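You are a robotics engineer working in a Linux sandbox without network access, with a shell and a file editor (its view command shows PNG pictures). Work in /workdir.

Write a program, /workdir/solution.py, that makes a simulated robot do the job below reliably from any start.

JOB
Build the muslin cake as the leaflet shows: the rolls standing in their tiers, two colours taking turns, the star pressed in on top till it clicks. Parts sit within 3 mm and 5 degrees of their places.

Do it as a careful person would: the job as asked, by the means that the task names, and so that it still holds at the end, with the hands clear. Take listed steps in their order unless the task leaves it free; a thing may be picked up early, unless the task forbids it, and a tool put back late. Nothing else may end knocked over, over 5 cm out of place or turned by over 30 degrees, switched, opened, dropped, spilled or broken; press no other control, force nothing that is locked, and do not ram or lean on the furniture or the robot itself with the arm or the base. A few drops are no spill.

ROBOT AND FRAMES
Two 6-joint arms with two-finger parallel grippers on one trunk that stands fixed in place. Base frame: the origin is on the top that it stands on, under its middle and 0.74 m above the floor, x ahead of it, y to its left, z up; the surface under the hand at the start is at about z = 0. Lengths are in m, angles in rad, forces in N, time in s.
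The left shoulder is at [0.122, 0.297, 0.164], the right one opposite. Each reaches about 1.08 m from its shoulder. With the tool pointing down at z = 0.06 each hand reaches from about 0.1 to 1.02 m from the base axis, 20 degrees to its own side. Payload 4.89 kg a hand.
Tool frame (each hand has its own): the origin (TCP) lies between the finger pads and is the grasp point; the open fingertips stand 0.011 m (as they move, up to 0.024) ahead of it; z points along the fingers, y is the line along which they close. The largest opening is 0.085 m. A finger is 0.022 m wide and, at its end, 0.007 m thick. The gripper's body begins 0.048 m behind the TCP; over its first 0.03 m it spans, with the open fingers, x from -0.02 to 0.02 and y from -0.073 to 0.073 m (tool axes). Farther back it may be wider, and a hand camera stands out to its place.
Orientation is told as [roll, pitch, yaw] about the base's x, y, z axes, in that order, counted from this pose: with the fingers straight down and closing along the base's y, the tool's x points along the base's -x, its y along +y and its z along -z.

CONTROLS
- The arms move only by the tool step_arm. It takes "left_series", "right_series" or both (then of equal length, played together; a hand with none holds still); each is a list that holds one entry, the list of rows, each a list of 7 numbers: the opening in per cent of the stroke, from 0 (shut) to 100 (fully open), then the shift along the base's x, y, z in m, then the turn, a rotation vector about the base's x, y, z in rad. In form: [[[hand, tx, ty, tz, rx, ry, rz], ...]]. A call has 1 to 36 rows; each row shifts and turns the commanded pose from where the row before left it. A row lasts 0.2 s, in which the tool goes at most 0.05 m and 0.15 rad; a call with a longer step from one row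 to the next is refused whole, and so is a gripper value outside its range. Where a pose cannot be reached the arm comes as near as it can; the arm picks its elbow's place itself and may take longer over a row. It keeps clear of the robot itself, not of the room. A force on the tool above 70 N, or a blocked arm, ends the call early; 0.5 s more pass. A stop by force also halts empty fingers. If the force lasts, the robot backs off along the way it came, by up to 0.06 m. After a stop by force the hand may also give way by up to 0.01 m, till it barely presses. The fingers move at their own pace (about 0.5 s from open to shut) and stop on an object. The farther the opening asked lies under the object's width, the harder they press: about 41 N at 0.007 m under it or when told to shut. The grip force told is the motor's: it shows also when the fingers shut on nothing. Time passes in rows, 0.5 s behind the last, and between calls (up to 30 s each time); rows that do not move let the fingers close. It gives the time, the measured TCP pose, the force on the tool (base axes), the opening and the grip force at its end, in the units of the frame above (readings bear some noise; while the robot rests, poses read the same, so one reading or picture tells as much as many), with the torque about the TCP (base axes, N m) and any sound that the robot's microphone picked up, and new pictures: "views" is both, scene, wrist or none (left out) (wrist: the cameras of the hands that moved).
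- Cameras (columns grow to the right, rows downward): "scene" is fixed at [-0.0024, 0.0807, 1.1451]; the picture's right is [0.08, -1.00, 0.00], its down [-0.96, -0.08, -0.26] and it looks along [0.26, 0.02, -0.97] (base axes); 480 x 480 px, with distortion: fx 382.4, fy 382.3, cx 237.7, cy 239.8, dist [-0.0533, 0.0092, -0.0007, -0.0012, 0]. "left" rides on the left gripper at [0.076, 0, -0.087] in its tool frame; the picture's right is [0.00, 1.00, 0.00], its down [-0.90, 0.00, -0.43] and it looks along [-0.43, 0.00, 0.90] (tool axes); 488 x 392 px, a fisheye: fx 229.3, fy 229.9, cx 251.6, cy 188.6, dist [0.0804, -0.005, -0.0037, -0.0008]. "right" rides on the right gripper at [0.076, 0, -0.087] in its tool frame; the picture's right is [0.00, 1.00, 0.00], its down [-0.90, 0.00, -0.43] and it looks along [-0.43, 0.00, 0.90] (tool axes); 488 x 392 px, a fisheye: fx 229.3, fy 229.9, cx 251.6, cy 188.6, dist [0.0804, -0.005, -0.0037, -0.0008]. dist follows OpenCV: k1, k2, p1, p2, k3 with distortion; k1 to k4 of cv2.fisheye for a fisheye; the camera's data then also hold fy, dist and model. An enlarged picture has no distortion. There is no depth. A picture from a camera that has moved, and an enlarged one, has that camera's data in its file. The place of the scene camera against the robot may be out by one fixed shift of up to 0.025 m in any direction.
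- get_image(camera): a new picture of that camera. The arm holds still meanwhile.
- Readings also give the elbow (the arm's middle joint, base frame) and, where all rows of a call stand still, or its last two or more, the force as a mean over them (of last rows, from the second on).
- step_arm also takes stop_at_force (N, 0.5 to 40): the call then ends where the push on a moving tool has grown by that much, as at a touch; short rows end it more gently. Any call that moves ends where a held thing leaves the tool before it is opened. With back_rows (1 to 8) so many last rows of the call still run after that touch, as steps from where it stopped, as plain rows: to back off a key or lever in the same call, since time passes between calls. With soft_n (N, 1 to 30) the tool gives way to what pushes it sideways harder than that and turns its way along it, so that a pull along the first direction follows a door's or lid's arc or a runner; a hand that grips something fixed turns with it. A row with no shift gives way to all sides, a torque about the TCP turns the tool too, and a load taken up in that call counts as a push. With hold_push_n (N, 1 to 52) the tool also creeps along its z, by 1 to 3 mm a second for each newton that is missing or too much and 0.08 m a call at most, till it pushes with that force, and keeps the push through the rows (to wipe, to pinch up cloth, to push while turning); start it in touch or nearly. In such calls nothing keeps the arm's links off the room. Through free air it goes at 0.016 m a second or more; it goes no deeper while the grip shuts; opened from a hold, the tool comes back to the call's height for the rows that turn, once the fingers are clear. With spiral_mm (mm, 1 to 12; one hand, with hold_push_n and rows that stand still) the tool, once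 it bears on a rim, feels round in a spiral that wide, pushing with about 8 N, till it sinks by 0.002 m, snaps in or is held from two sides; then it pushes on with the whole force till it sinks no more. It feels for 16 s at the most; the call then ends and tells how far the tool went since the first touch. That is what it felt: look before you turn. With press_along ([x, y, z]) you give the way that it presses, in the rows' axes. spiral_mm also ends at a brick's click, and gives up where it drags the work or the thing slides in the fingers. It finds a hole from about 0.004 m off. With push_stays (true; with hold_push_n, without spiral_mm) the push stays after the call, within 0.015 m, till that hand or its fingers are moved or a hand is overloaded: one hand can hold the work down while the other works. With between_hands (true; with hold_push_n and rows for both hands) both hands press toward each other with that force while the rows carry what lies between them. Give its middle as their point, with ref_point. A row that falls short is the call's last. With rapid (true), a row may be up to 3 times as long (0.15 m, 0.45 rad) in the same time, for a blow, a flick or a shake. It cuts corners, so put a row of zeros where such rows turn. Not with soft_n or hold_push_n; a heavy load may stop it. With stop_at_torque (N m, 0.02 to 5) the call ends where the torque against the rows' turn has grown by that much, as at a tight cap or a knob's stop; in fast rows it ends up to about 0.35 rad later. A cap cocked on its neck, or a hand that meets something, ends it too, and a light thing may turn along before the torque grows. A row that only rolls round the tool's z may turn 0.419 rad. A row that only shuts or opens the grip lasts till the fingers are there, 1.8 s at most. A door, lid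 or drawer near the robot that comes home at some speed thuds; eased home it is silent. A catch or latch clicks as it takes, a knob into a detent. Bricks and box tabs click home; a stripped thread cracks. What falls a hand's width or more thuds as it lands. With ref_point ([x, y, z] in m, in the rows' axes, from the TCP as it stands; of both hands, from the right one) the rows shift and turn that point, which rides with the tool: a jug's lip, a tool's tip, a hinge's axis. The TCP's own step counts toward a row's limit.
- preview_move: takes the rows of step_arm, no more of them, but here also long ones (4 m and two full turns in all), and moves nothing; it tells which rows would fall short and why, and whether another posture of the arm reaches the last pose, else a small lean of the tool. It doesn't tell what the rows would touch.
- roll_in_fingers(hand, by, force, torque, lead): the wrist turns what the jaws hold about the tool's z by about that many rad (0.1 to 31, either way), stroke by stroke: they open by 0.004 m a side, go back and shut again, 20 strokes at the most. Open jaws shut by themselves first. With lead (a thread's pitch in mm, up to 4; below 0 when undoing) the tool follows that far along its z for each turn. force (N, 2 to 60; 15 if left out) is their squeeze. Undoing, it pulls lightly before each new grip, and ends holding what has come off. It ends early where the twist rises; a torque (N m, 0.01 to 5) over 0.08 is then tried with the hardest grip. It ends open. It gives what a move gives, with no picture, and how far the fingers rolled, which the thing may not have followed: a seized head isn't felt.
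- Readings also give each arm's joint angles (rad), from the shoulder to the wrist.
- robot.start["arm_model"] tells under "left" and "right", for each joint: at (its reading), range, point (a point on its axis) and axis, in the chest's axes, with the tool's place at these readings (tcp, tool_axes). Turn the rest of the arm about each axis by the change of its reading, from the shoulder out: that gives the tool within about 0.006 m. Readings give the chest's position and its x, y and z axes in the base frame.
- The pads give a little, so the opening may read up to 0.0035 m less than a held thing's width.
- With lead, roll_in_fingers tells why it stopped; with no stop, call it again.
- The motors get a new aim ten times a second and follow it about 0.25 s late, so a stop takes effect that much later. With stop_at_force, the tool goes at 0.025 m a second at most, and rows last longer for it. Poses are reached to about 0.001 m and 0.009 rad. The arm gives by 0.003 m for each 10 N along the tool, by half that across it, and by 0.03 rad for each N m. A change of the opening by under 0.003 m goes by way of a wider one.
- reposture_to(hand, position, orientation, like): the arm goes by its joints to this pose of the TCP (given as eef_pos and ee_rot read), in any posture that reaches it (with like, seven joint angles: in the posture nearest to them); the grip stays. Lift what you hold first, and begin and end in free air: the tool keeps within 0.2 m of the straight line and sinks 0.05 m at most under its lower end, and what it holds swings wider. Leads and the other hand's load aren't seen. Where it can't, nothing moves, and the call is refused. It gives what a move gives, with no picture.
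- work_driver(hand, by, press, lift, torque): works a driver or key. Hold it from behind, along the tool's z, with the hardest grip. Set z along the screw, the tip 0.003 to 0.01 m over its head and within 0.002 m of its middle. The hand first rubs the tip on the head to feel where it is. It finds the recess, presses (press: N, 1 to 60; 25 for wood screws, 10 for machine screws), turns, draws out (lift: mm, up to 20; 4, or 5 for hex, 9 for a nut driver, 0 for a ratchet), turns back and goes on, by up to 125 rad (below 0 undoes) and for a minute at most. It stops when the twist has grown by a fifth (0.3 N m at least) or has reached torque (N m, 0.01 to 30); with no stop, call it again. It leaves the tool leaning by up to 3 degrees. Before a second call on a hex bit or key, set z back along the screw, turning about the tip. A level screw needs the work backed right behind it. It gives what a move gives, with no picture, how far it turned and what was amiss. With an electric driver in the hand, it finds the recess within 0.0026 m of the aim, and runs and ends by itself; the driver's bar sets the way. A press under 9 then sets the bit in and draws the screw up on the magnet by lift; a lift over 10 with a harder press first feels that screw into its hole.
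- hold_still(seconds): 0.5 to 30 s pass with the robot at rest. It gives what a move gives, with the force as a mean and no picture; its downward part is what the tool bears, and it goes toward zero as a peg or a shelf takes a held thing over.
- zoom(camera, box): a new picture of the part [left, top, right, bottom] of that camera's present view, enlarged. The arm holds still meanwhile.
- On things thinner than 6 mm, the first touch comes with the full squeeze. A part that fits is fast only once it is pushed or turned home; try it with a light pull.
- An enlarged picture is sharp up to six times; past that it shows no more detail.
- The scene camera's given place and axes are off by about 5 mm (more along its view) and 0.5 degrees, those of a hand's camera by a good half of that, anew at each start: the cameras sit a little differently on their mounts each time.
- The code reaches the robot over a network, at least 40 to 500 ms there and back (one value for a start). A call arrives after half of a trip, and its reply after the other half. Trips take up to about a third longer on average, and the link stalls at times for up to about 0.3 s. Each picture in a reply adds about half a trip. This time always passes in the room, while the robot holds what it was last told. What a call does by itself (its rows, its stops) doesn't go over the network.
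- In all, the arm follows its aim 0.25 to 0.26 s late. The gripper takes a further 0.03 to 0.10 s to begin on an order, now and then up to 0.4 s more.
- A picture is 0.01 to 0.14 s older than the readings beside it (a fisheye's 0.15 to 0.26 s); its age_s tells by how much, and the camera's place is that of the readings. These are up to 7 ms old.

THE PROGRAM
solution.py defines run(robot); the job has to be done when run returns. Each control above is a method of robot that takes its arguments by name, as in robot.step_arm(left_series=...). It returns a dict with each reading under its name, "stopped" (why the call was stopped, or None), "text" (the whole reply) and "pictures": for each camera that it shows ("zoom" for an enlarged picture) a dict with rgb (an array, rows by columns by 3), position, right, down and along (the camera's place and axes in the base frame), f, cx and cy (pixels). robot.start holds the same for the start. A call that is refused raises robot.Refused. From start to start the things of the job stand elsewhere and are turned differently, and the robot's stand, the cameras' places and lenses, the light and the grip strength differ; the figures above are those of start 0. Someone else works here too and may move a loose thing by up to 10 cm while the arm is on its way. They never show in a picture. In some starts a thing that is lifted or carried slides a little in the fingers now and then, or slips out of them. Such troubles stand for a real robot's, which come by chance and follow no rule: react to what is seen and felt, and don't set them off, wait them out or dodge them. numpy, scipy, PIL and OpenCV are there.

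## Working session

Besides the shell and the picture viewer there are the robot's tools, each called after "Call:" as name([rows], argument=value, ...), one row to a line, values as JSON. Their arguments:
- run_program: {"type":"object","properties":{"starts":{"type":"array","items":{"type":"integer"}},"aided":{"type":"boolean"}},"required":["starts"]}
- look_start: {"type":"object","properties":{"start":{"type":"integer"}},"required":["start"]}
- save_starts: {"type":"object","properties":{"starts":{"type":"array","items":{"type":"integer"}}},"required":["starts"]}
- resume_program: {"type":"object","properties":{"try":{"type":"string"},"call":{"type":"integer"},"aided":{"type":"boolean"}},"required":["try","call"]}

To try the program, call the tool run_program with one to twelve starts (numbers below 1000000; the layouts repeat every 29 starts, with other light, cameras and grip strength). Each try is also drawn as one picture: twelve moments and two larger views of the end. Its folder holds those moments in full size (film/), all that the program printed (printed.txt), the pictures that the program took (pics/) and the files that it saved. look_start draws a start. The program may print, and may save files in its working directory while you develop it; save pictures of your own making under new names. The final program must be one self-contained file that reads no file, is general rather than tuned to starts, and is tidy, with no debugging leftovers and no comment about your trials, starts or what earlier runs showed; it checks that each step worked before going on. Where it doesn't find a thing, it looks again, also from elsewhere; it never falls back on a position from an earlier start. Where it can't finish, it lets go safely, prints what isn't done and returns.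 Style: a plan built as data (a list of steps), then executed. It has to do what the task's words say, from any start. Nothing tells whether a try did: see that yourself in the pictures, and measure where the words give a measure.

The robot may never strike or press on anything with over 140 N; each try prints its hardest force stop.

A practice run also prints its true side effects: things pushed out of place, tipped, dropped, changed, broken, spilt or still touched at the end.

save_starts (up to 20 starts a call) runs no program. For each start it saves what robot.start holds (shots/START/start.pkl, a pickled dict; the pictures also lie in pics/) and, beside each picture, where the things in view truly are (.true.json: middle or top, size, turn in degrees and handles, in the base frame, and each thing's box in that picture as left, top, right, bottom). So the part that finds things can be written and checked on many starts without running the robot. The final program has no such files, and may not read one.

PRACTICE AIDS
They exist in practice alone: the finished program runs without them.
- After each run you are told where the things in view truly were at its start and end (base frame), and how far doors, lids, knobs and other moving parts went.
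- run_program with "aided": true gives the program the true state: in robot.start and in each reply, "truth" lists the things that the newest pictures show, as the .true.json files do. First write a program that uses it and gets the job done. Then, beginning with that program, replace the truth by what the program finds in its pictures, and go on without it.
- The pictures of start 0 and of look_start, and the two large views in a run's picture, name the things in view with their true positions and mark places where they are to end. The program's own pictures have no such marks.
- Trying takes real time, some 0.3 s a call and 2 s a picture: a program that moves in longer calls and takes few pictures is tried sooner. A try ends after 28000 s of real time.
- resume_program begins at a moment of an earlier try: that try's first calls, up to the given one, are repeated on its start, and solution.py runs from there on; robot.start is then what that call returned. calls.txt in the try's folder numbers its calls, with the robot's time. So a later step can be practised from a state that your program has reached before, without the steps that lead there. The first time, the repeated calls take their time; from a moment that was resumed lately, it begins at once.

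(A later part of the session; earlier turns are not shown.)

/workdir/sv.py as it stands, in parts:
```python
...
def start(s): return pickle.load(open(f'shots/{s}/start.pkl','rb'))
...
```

View /workdir/pics/a.png

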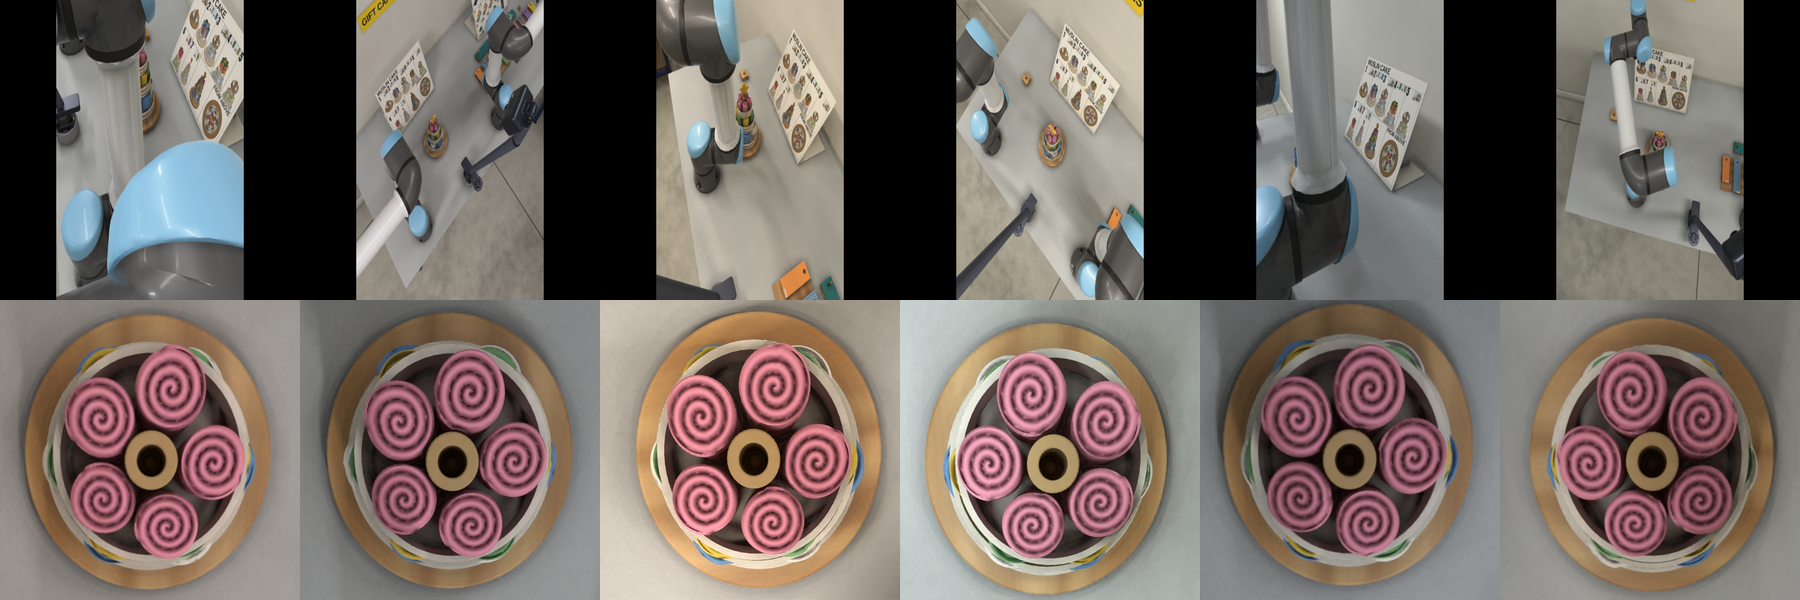

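```bash
cd /workdir && python3 -c "
from PIL import Image
im=Image.open('runs/037_start20/film.png');print(im.size)
"; for s in 20 21 22 23 24 25; do echo == $s; grep -n -i "click" runs/037_start$s/calls.txt | tail -3 | cut -c1-250; ls runs/037_start$s/pics | sort -n | grep png | tail -4; done; tail -5 runs/037_start20/calls.txt | cut -c1-300
```

```text
(1280, 1000)
== 20
765_zoom.png
773_zoom.png
774_zoom.png
786_zoom.png
== 21
704_zoom.png
714_zoom.png
715_zoom.png
725_zoom.png
== 22
809_zoom.png
818_zoom.png
819_zoom.png
827_zoom.png
== 23
687_zoom.png
696_zoom.png
697_zoom.png
708_zoom.png
== 24
694_zoom.png
702_zoom.png
703_zoom.png
715_zoom.png
== 25
838_zoom.png
846_zoom.png
847_zoom.png
859_zoom.png
733 1242.6 s step_arm
734 1242.9 s preview_move
735 1244.1 s step_arm
736 1244.4 s preview_move
737 1251.9 s step_arm
```

View /workdir/runs/037_start24/film.png

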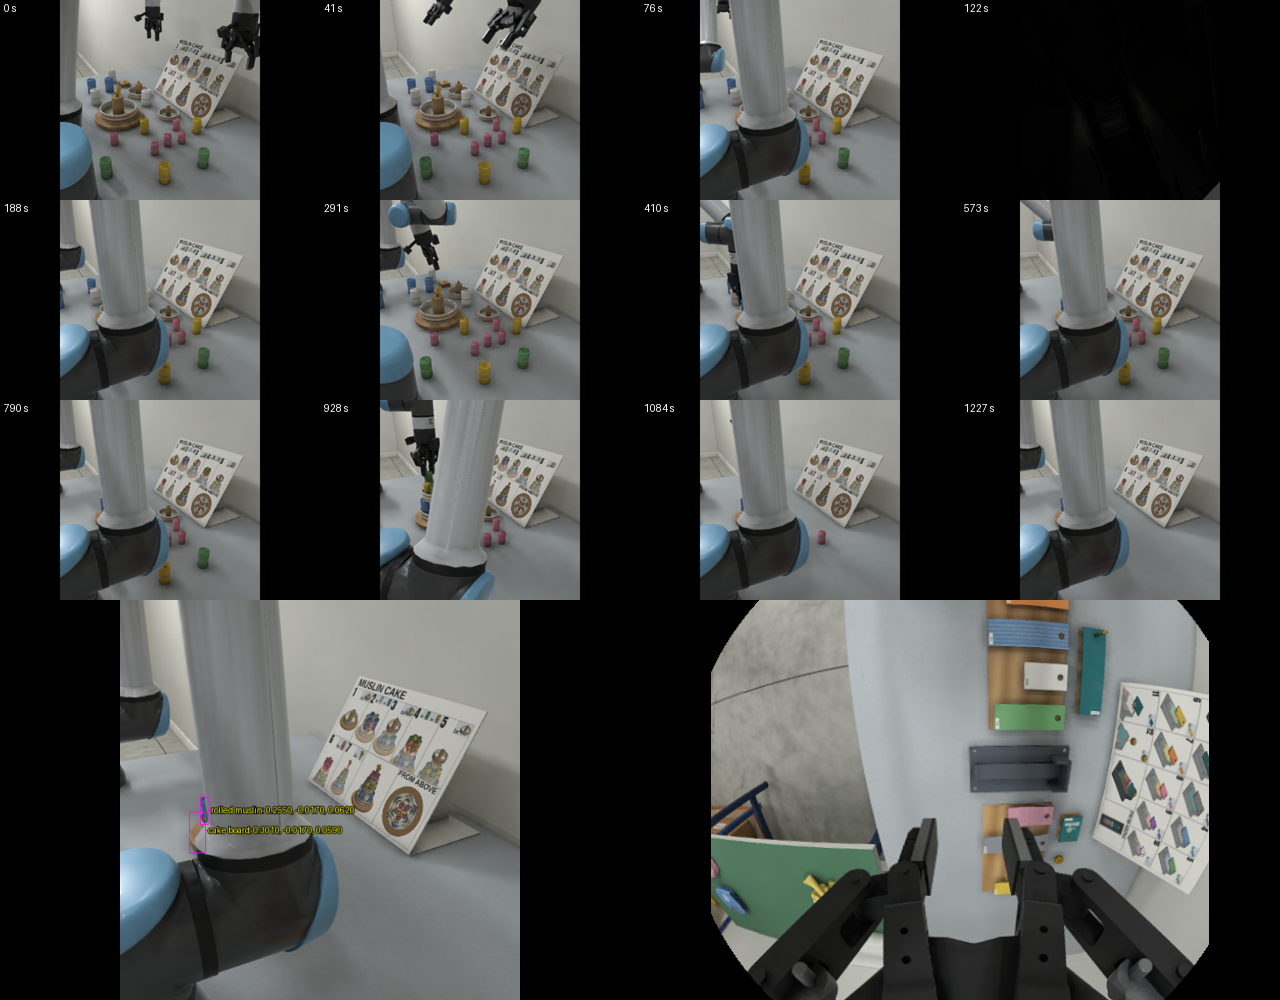

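```bash
cd /workdir && cat > last.py <<'E'
# last hand-camera zoom of each run
import sys,glob
from PIL import Image
R=sys.argv[1:]; W=300; M=Image.new('RGB',(W*len(R),2*W))
for k,r in enumerate(R):
    P=sorted(glob.glob(f'runs/{r}/pics/*.png'),key=lambda f:int(f.split('/')[-1].split('_')[0]))
    M.paste(Image.open(P[-1]).convert('RGB').resize((W,W),Image.LANCZOS),(k*W,0))
    F=Image.open(f'runs/{r}/film.png').convert('RGB').crop((120,600,520,1000))
    M.paste(F.resize((W,W),Image.LANCZOS),(k*W,W))
M.save('pics/a.png')
E
python3 last.py 037_start20 037_start21 037_start22 037_start23 037_start24 037_start25; grep -n -i "click" solution.py; grep -n "def press_star" -A75 solution.py | head -120
```

```text
1530:    def clicked(self):
1531:        return any(sound in self.move.arm.heard for sound in ("snap", "click"))
2036:        if not any(self.clicked or height < STAR.peg / 3 for height in heights):
2038:        if not self.clicked:
2040:        if not self.clicked:
2042:            raise Setback("the star has not clicked yet", seat.foot)
2059:        home = self.clicked if star else arm.p[2] < touch.p[2] + IN_PLACE
2071:                done = isinstance(step.shape, Tray) or (step.shape is STAR and self.clicked) or self.press_home(found)
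2032:    def press_star(self, step):
2033-        arm, seat = self.bring(step)
2034-        arm.heard = ""
2035-        heights = self.lowerings(arm, seat, STAR.peg, -0.005, search_pattern(0.001), 0.0005)
2036-        if not any(self.clicked or height < STAR.peg / 3 for height in heights):
2037-            raise Setback("the star did not go into the post")
2038-        if not self.clicked:
2039-            arm.slide(-0.008 * UP, 15)
2040-        if not self.clicked:
2041-            self.release(arm)
2042-            raise Setback("the star has not clicked yet", seat.foot)
2043-        self.leave(arm, step)
2044-
2045-    def clear_hands(self, step=None):
2046-        for arm in self.room.arms:
2047-            self.room.park(arm)
2048-
2049-    # ---- setbacks
2050-
2051-    def press_home(self, part):
2052-        """Presses on a roll or the star with the fingertips; tells whether it is right down in its place."""
2053-        arm, star = self.move.arm, part.shape is STAR
2054-        arm.opening = 0.0 if star else 0.008
2055-        touch = Pose(part.top + fingertip(arm.opening) * UP, self.move.seat.yaw)
2056-        self.room.make_way(arm, self.move.parking)
2057-        self.room.travel(arm, touch.shifted(HOVER * UP))
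2058-        arm.slide(-(HOVER + (0.012 if star else 0.003)) * UP, 25 if star else 10)
2059-        home = self.clicked if star else arm.p[2] < touch.p[2] + IN_PLACE
2060-        arm.go(touch.shifted(HOVER * UP), 0.02)
2061-        return home
2062-
2063-    def inspect(self, step):
2064-        """Looks from elsewhere whether a part that left the hand over the cake stands in its place after all."""
2065-        room, part, done = self.room, self.goal(step), False
2066-        room.cake.append(part)
2067-        try:
2068-            sights = (self.measure(arm, part, 0.02) for arm in self.lookout.visit(part.top, 0.22, 3))
2069-            found = next(filter(None, sights), None)
2070-            if found and apart(found.foot, part.foot) < 1.5 * IN_PLACE:
2071-                done = isinstance(step.shape, Tray) or (step.shape is STAR and self.clicked) or self.press_home(found)
2072-            elif found:
2073-                room.loose.append(replace(found, sure=True))
2074-        finally:
2075-            if not done:
2076-                room.cake.remove(part)
2077-        return done
2078-
2079-    def recover(self, step, place, tries, counted):
2080-        """Gets the hands free of whatever they met and finds out how things stand now.
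2081-        Tells whether the step turns out to be done."""
2082-        room = self.room
2083-        for arm in room.arms:
2084-            if arm.p[2] < 0.3:
2085-                if not arm.load:
2086-                    arm.set_opening(max(arm.opening, arm.width + LET_GO))
2087-                arm.feel(arm.pose.backed(0.06))
2088-        if place is not None and step.shape and apart(place, self.tray.foot) < BOARD.radius + 0.02:
2089-            if self.holding:
2090-                self.find_cake()
2091-            elif self.move and self.move.seat and self.inspect(step):
2092-                return True
2093-        if place is not None:
2094-            self.lookout.look_round(place)
2095-        for arm in self.holding if tries > 1 else ():
2096-            self.set_down(arm)
2097-        parts = room.loose + [arm.load for arm in self.holding]
2098-        unknown = step.shape and all(part.kind != (step.shape, step.colour) for part in parts)
2099-        if room.cake and (unknown or len(parts) < counted or tries == TRIES - 2):
2100-            self.lookout.survey()
2101-        return False
2102-
2103-    def attempt(self, step):
2104-        """Does a step, with a few more tries if it meets setbacks. Tells whether it is done."""
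2105-        place, counted = None, len(self.room.loose)
2106-        for tries in range(TRIES):
2107-            try:
```

View /workdir/pics/a.png

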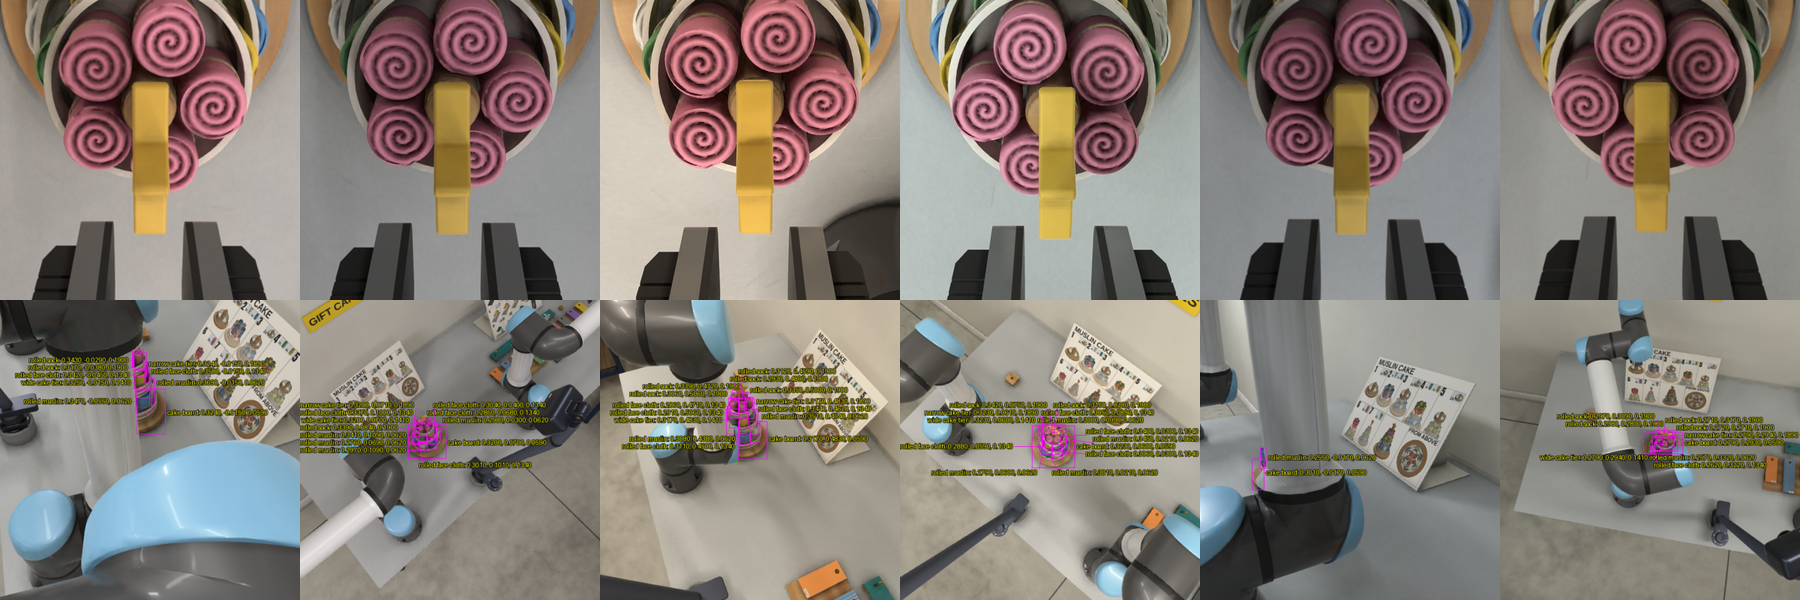

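Call:
run_program(starts=[26,27,28,5003,31415,271828], aided=false)

```text
start 26: the program ran to its end; ended at 1066 s after 679 calls; force stops 0; side effects: none; picture: runs/038_start26/film.png
truly, at the start (base frame, m): cake board middle [0.338, 0.135, 0.059], turned -170.0 degrees; rolled muslin middle [0.34, 0.494, 0.038], turned 8.0 degrees; rolled muslin middle [0.253, 0.481, 0.038], turned 89.0 degrees; rolled muslin middle [0.267, 0.299, 0.038], turned -72.0 degrees; rolled muslin middle [0.513, 0.114, 0.038], turned -175.0 degrees; rolled muslin middle [0.365, 0.314, 0.038], turned 99.0 degrees; rolled muslin middle [0.473, 0.307, 0.038], turned -170.0 degrees; wide cake tier middle [0.587, 0.422, 0.04], turned -108.0 degrees; rolled face cloth middle [0.306, -0.264, 0.029], turned 2.0 degrees; rolled face cloth middle [0.258, -0.136, 0.029], turned -158.0 degrees; rolled face cloth middle [0.176, 0.023, 0.029], turned -159.0 degrees; rolled face cloth middle [0.329, -0.079, 0.029], turned -109.0 degrees; rolled face cloth middle [0.403, -0.072, 0.029], turned -155.0 degrees; rolled face cloth middle [0.056, -0.094, 0.029], turned 18.0 degrees; narrow cake tier middle [0.486, -0.235, 0.025], turned -146.0 degrees; rolled sock middle [0.32, -0.139, 0.022], turned -144.0 degrees
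truly, at the end (base frame, m): cake board middle [0.338, 0.135, 0.059], turned -170.0 degrees; rolled muslin middle [0.293, 0.134, 0.062], turned -75.0 degrees; rolled muslin middle [0.315, 0.097, 0.062], turned -178.0 degrees; rolled muslin middle [0.382, 0.134, 0.062], turned -173.0 degrees; wide cake tier middle [0.338, 0.136, 0.141], turned -108.0 degrees; rolled face cloth middle [0.356, 0.165, 0.134], turned 89.0 degrees; rolled face cloth middle [0.372, 0.137, 0.134], turned -161.0 degrees; rolled face cloth middle [0.304, 0.135, 0.134], turned -162.0 degrees; rolled face cloth middle [0.321, 0.106, 0.134], turned -111.0 degrees; rolled face cloth middle [0.355, 0.107, 0.134], turned -158.0 degrees; rolled face cloth middle [0.321, 0.165, 0.134], turned 19.0 degrees; narrow cake tier middle [0.339, 0.136, 0.189], turned -145.0 degrees; rolled sock middle [0.315, 0.135, 0.19], turned -145.0 degrees; rolled sock middle [0.332, 0.159, 0.19], turned 10.0 degrees; rolled sock middle [0.359, 0.15, 0.19], turned 69.0 degrees; rolled sock middle [0.332, 0.112, 0.19], turned -117.0 degrees
The cake is built.

start 27: the program ran to its end; ended at 1010 s after 637 calls; force stops 0; side effects: none; picture: runs/038_start27/film.png
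truly, at the start (base frame, m): cake board middle [0.321, -0.01, 0.059], turned -178.0 degrees; rolled muslin middle [0.285, 0.41, 0.038], turned 52.0 degrees; rolled muslin middle [0.287, 0.205, 0.038], turned 3.0 degrees; rolled muslin middle [0.316, 0.293, 0.038], turned 173.0 degrees; rolled muslin middle [0.137, 0.179, 0.038], turned -81.0 degrees; rolled muslin middle [0.332, 0.136, 0.038], turned 43.0 degrees; rolled muslin middle [0.209, 0.276, 0.038], turned 53.0 degrees; wide cake tier middle [0.462, 0.189, 0.04], turned -104.0 degrees; rolled face cloth middle [0.516, -0.115, 0.029], turned 34.0 degrees; rolled face cloth middle [0.247, -0.305, 0.029], turned 93.0 degrees; rolled face cloth middle [0.364, -0.202, 0.029], turned -62.0 degrees; rolled face cloth middle [0.26, -0.199, 0.029], turned -53.0 degrees; rolled face cloth middle [0.499, -0.198, 0.029], turned -167.0 degrees; rolled face cloth middle [0.27, -0.39, 0.029], turned -84.0 degrees; narrow cake tier middle [0.488, -0.012, 0.025], turned 92.0 degrees; rolled sock middle [0.518, -0.378, 0.022], turned -114.0 degrees
truly, at the end (base frame, m): cake board middle [0.321, -0.01, 0.059], turned -178.0 degrees; rolled muslin middle [0.3, -0.049, 0.062], turned 0.0 degrees; rolled muslin middle [0.343, -0.048, 0.062], turned 170.0 degrees; rolled muslin middle [0.366, -0.01, 0.062], turned -83.0 degrees; rolled muslin middle [0.276, -0.011, 0.062], turned 40.0 degrees; rolled muslin middle [0.299, 0.028, 0.062], turned 40.0 degrees; wide cake tier middle [0.32, -0.01, 0.141], turned -103.0 degrees; rolled face cloth middle [0.338, -0.039, 0.134], turned 31.0 degrees; rolled face cloth middle [0.354, -0.011, 0.134], turned 75.0 degrees; rolled face cloth middle [0.287, -0.01, 0.134], turned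 -64.0 degrees; rolled face cloth middle [0.304, -0.039, 0.134], turned -56.0 degrees; rolled face cloth middle [0.337, 0.02, 0.134], turned -171.0 degrees; rolled face cloth middle [0.304, 0.02, 0.134], turned -85.0 degrees; narrow cake tier middle [0.32, -0.01, 0.189], turned 92.0 degrees; rolled sock middle [0.34, -0.024, 0.19], turned -108.0 degrees; rolled sock middle [0.313, 0.012, 0.19], turned 46.0 degrees
The cake is built.

start 28: the program ran to its end; ended at 1135 s after 695 calls; force stops 0; side effects: none; picture: runs/038_start28/film.png
truly, at the start (base frame, m): cake board middle [0.413, -0.05, 0.059], turned 174.0 degrees; rolled muslin middle [0.334, 0.156, 0.038], turned -169.0 degrees; rolled muslin middle [0.558, 0.393, 0.038], turned 80.0 degrees; rolled muslin middle [0.05, 0.184, 0.038], turned 100.0 degrees; rolled muslin middle [0.345, 0.382, 0.038], turned -86.0 degrees; rolled muslin middle [0.228, 0.372, 0.038], turned -168.0 degrees; rolled muslin middle [0.168, 0.275, 0.038], turned -30.0 degrees; wide cake tier middle [0.478, 0.141, 0.04], turned 95.0 degrees; rolled face cloth middle [0.173, 0.055, 0.029], turned -45.0 degrees; rolled face cloth middle [0.353, -0.265, 0.029], turned -58.0 degrees; rolled face cloth middle [0.443, -0.378, 0.029], turned 72.0 degrees; rolled face cloth middle [0.184, -0.053, 0.029], turned -110.0 degrees; rolled face cloth middle [0.199, -0.326, 0.029], turned -151.0 degrees; rolled face cloth middle [0.158, -0.144, 0.029], turned 71.0 degrees; narrow cake tier middle [0.554, -0.341, 0.025], turned -19.0 degrees; rolled sock middle [0.515, -0.225, 0.022], turned -79.0 degrees
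truly, at the end (base frame, m): cake board middle [0.413, -0.05, 0.059], turned 174.0 degrees; rolled muslin middle [0.368, -0.05, 0.062], turned -172.0 degrees; rolled muslin middle [0.458, -0.05, 0.062], turned 77.0 degrees; rolled muslin middle [0.436, -0.089, 0.062], turned 97.0 degrees; rolled muslin middle [0.39, -0.09, 0.062], turned -88.0 degrees; rolled muslin middle [0.392, -0.011, 0.062], turned -2.0 degrees; wide cake tier middle [0.413, -0.049, 0.141], turned 95.0 degrees; rolled face cloth middle [0.379, -0.049, 0.134], turned -18.0 degrees; rolled face cloth middle [0.395, -0.078, 0.134], turned -61.0 degrees; rolled face cloth middle [0.431, -0.079, 0.134], turned 69.0 degrees; rolled face cloth middle [0.446, -0.05, 0.134], turned -113.0 degrees; rolled face cloth middle [0.43, -0.02, 0.134], turned -155.0 degrees; rolled face cloth middle [0.397, -0.02, 0.134], turned 70.0 degrees; narrow cake tier middle [0.412, -0.049, 0.189], turned -16.0 degrees; rolled sock middle [0.405, -0.072, 0.19], turned -84.0 degrees; rolled sock middle [0.433, -0.064, 0.19], turned -24.0 degrees
The cake is built.

start 5003: the program ran to its end; ended at 1026 s after 667 calls; force stops 0; side effects: none; picture: runs/038_start5003/film.png
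truly, at the start (base frame, m): cake board middle [0.32, -0.03, 0.059], turned -90.0 degrees; rolled muslin middle [0.32, 0.36, 0.038], turned 132.0 degrees; rolled muslin middle [0.431, 0.156, 0.038], turned 149.0 degrees; rolled muslin middle [0.272, 0.274, 0.038], turned -143.0 degrees; rolled muslin middle [0.215, 0.17, 0.038], turned 137.0 degrees; rolled muslin middle [0.528, 0.404, 0.038], turned 179.0 degrees; wide cake tier middle [0.586, 0.258, 0.04], turned 2.0 degrees; rolled face cloth middle [0.123, -0.24, 0.029], turned 136.0 degrees; rolled face cloth middle [0.234, -0.363, 0.029], turned -99.0 degrees; rolled face cloth middle [0.392, -0.316, 0.029], turned 121.0 degrees; rolled face cloth middle [0.279, -0.166, 0.029], turned 18.0 degrees; rolled face cloth middle [0.176, -0.371, 0.029], turned 121.0 degrees; rolled face cloth middle [0.447, -0.245, 0.029], turned -175.0 degrees; narrow cake tier middle [0.485, -0.125, 0.025], turned -95.0 degrees; rolled sock middle [0.137, -0.155, 0.022], turned 9.0 degrees; rolled sock middle [0.406, -0.445, 0.022], turned 179.0 degrees
truly, at the end (base frame, m): cake board middle [0.32, -0.03, 0.059], turned -90.0 degrees; rolled muslin middle [0.298, -0.069, 0.062], turned 146.0 degrees; rolled muslin middle [0.366, -0.03, 0.062], turned -30.0 degrees; rolled muslin middle [0.275, -0.03, 0.062], turned 135.0 degrees; wide cake tier middle [0.32, -0.03, 0.141], turned 3.0 degrees; rolled face cloth middle [0.286, -0.03, 0.134], turned 120.0 degrees; rolled face cloth middle [0.304, 0.0, 0.134], turned -116.0 degrees; rolled face cloth middle [0.337, -0.059, 0.134], turned 118.0 degrees; rolled face cloth middle [0.302, -0.06, 0.134], turned 61.0 degrees; rolled face cloth middle [0.338, 0.0, 0.134], turned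 90.0 degrees; rolled face cloth middle [0.354, -0.029, 0.134], turned -178.0 degrees; narrow cake tier middle [0.321, -0.029, 0.189], turned -94.0 degrees; rolled sock middle [0.297, -0.03, 0.19], turned 7.0 degrees; rolled sock middle [0.313, -0.007, 0.19], turned -174.0 degrees; rolled sock middle [0.34, -0.016, 0.19], turned 163.0 degrees; rolled sock middle [0.314, -0.052, 0.19], turned 83.0 degrees
The cake is built.

start 31415: the program ran to its end; ended at 1302 s after 730 calls; force stops 0; side effects: none; picture: runs/038_start31415/film.png
truly, at the start (base frame, m): cake board middle [0.252, 0.004, 0.059], turned -95.0 degrees; rolled muslin middle [0.233, 0.174, 0.038], turned -122.0 degrees; rolled muslin middle [0.233, 0.249, 0.038], turned 104.0 degrees; rolled muslin middle [0.394, 0.446, 0.038], turned -177.0 degrees; rolled muslin middle [0.003, 0.187, 0.038], turned 2.0 degrees; rolled muslin middle [0.214, 0.342, 0.038], turned -90.0 degrees; rolled muslin middle [0.148, 0.216, 0.038], turned 134.0 degrees; wide cake tier middle [0.402, 0.253, 0.04], turned -1.0 degrees; rolled face cloth middle [0.403, -0.069, 0.029], turned -28.0 degrees; rolled face cloth middle [0.327, -0.372, 0.029], turned 148.0 degrees; rolled face cloth middle [0.216, -0.412, 0.016], turned 107.0 degrees; rolled face cloth middle [0.26, -0.21, 0.029], turned -4.0 degrees; rolled face cloth middle [0.398, -0.28, 0.029], turned -167.0 degrees; rolled face cloth middle [0.377, -0.438, 0.029], turned 119.0 degrees; narrow cake tier middle [0.445, 0.084, 0.025], turned -90.0 degrees; rolled sock middle [0.471, -0.159, 0.022], turned -175.0 degrees
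truly, at the end (base frame, m): cake board middle [0.252, 0.004, 0.059], turned -95.0 degrees; rolled muslin middle [0.208, 0.003, 0.062], turned -124.0 degrees; rolled muslin middle [0.297, 0.003, 0.062], turned 101.0 degrees; rolled muslin middle [0.231, 0.043, 0.062], turned -4.0 degrees; rolled muslin middle [0.275, 0.042, 0.062], turned -18.0 degrees; rolled muslin middle [0.23, -0.036, 0.062], turned 176.0 degrees; wide cake tier middle [0.252, 0.003, 0.141], turned 0.0 degrees; rolled face cloth middle [0.218, 0.004, 0.134], turned -30.0 degrees; rolled face cloth middle [0.286, 0.004, 0.134], turned 146.0 degrees; rolled face cloth middle [0.27, 0.032, 0.134], turned 125.0 degrees; rolled face cloth middle [0.235, -0.028, 0.134], turned -10.0 degrees; rolled face cloth middle [0.269, -0.027, 0.134], turned -170.0 degrees; rolled face cloth middle [0.235, 0.033, 0.134], turned 119.0 degrees; narrow cake tier middle [0.252, 0.003, 0.189], turned -90.0 degrees; rolled sock middle [0.271, 0.017, 0.19], turned -157.0 degrees; rolled sock middle [0.228, 0.003, 0.19], turned -34.0 degrees
stand muslin 6 (white) in the board: the white muslin slipped out of the fingers
The cake is built.

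start 271828: the program ran to its end; ended at 1001 s after 618 calls; force stops 0; side effects: none; picture: runs/038_start271828/film.png
truly, at the start (base frame, m): cake board middle [0.32, 0.02, 0.059], turned -90.0 degrees; rolled muslin middle [0.465, -0.02, 0.038], turned 162.0 degrees; rolled muslin middle [0.107, 0.044, 0.038], turned 96.0 degrees; rolled muslin middle [0.535, 0.332, 0.038], turned -66.0 degrees; rolled muslin middle [0.243, 0.174, 0.038], turned -110.0 degrees; rolled muslin middle [0.356, 0.388, 0.038], turned 75.0 degrees; rolled muslin middle [0.468, 0.151, 0.038], turned -117.0 degrees; wide cake tier middle [0.36, 0.223, 0.04], turned 85.0 degrees; rolled face cloth middle [0.086, -0.133, 0.029], turned 54.0 degrees; rolled face cloth middle [0.215, -0.158, 0.029], turned 88.0 degrees; rolled face cloth middle [0.325, -0.324, 0.029], turned -27.0 degrees; rolled face cloth middle [0.18, -0.018, 0.029], turned 69.0 degrees; rolled face cloth middle [0.088, -0.237, 0.029], turned -173.0 degrees; rolled face cloth middle [0.269, -0.222, 0.029], turned -10.0 degrees; narrow cake tier middle [0.464, -0.138, 0.025], turned -89.0 degrees; rolled sock middle [0.405, -0.261, 0.022], turned 166.0 degrees
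truly, at the end (base frame, m): cake board middle [0.32, 0.02, 0.059], turned -90.0 degrees; rolled muslin middle [0.274, 0.02, 0.062], turned 159.0 degrees; rolled muslin middle [0.298, 0.06, 0.062], turned 154.0 degrees; rolled muslin middle [0.343, 0.058, 0.062], turned -69.0 degrees; rolled muslin middle [0.298, -0.019, 0.062], turned -113.0 degrees; rolled muslin middle [0.365, 0.019, 0.062], turned -119.0 degrees; wide cake tier middle [0.321, 0.02, 0.141], turned 86.0 degrees; rolled face cloth middle [0.287, 0.02, 0.134], turned 51.0 degrees; rolled face cloth middle [0.355, 0.02, 0.134], turned 84.0 degrees; rolled face cloth middle [0.338, -0.009, 0.134], turned -29.0 degrees; rolled face cloth middle [0.304, -0.01, 0.134], turned 66.0 degrees; rolled face cloth middle [0.339, 0.049, 0.134], turned -131.0 degrees; rolled face cloth middle [0.304, 0.051, 0.134], turned -3.0 degrees; narrow cake tier middle [0.32, 0.02, 0.189], turned -89.0 degrees; rolled sock middle [0.312, -0.004, 0.19], turned 175.0 degrees; rolled sock middle [0.296, 0.02, 0.19], turned -6.0 degrees
The cake is built.
```

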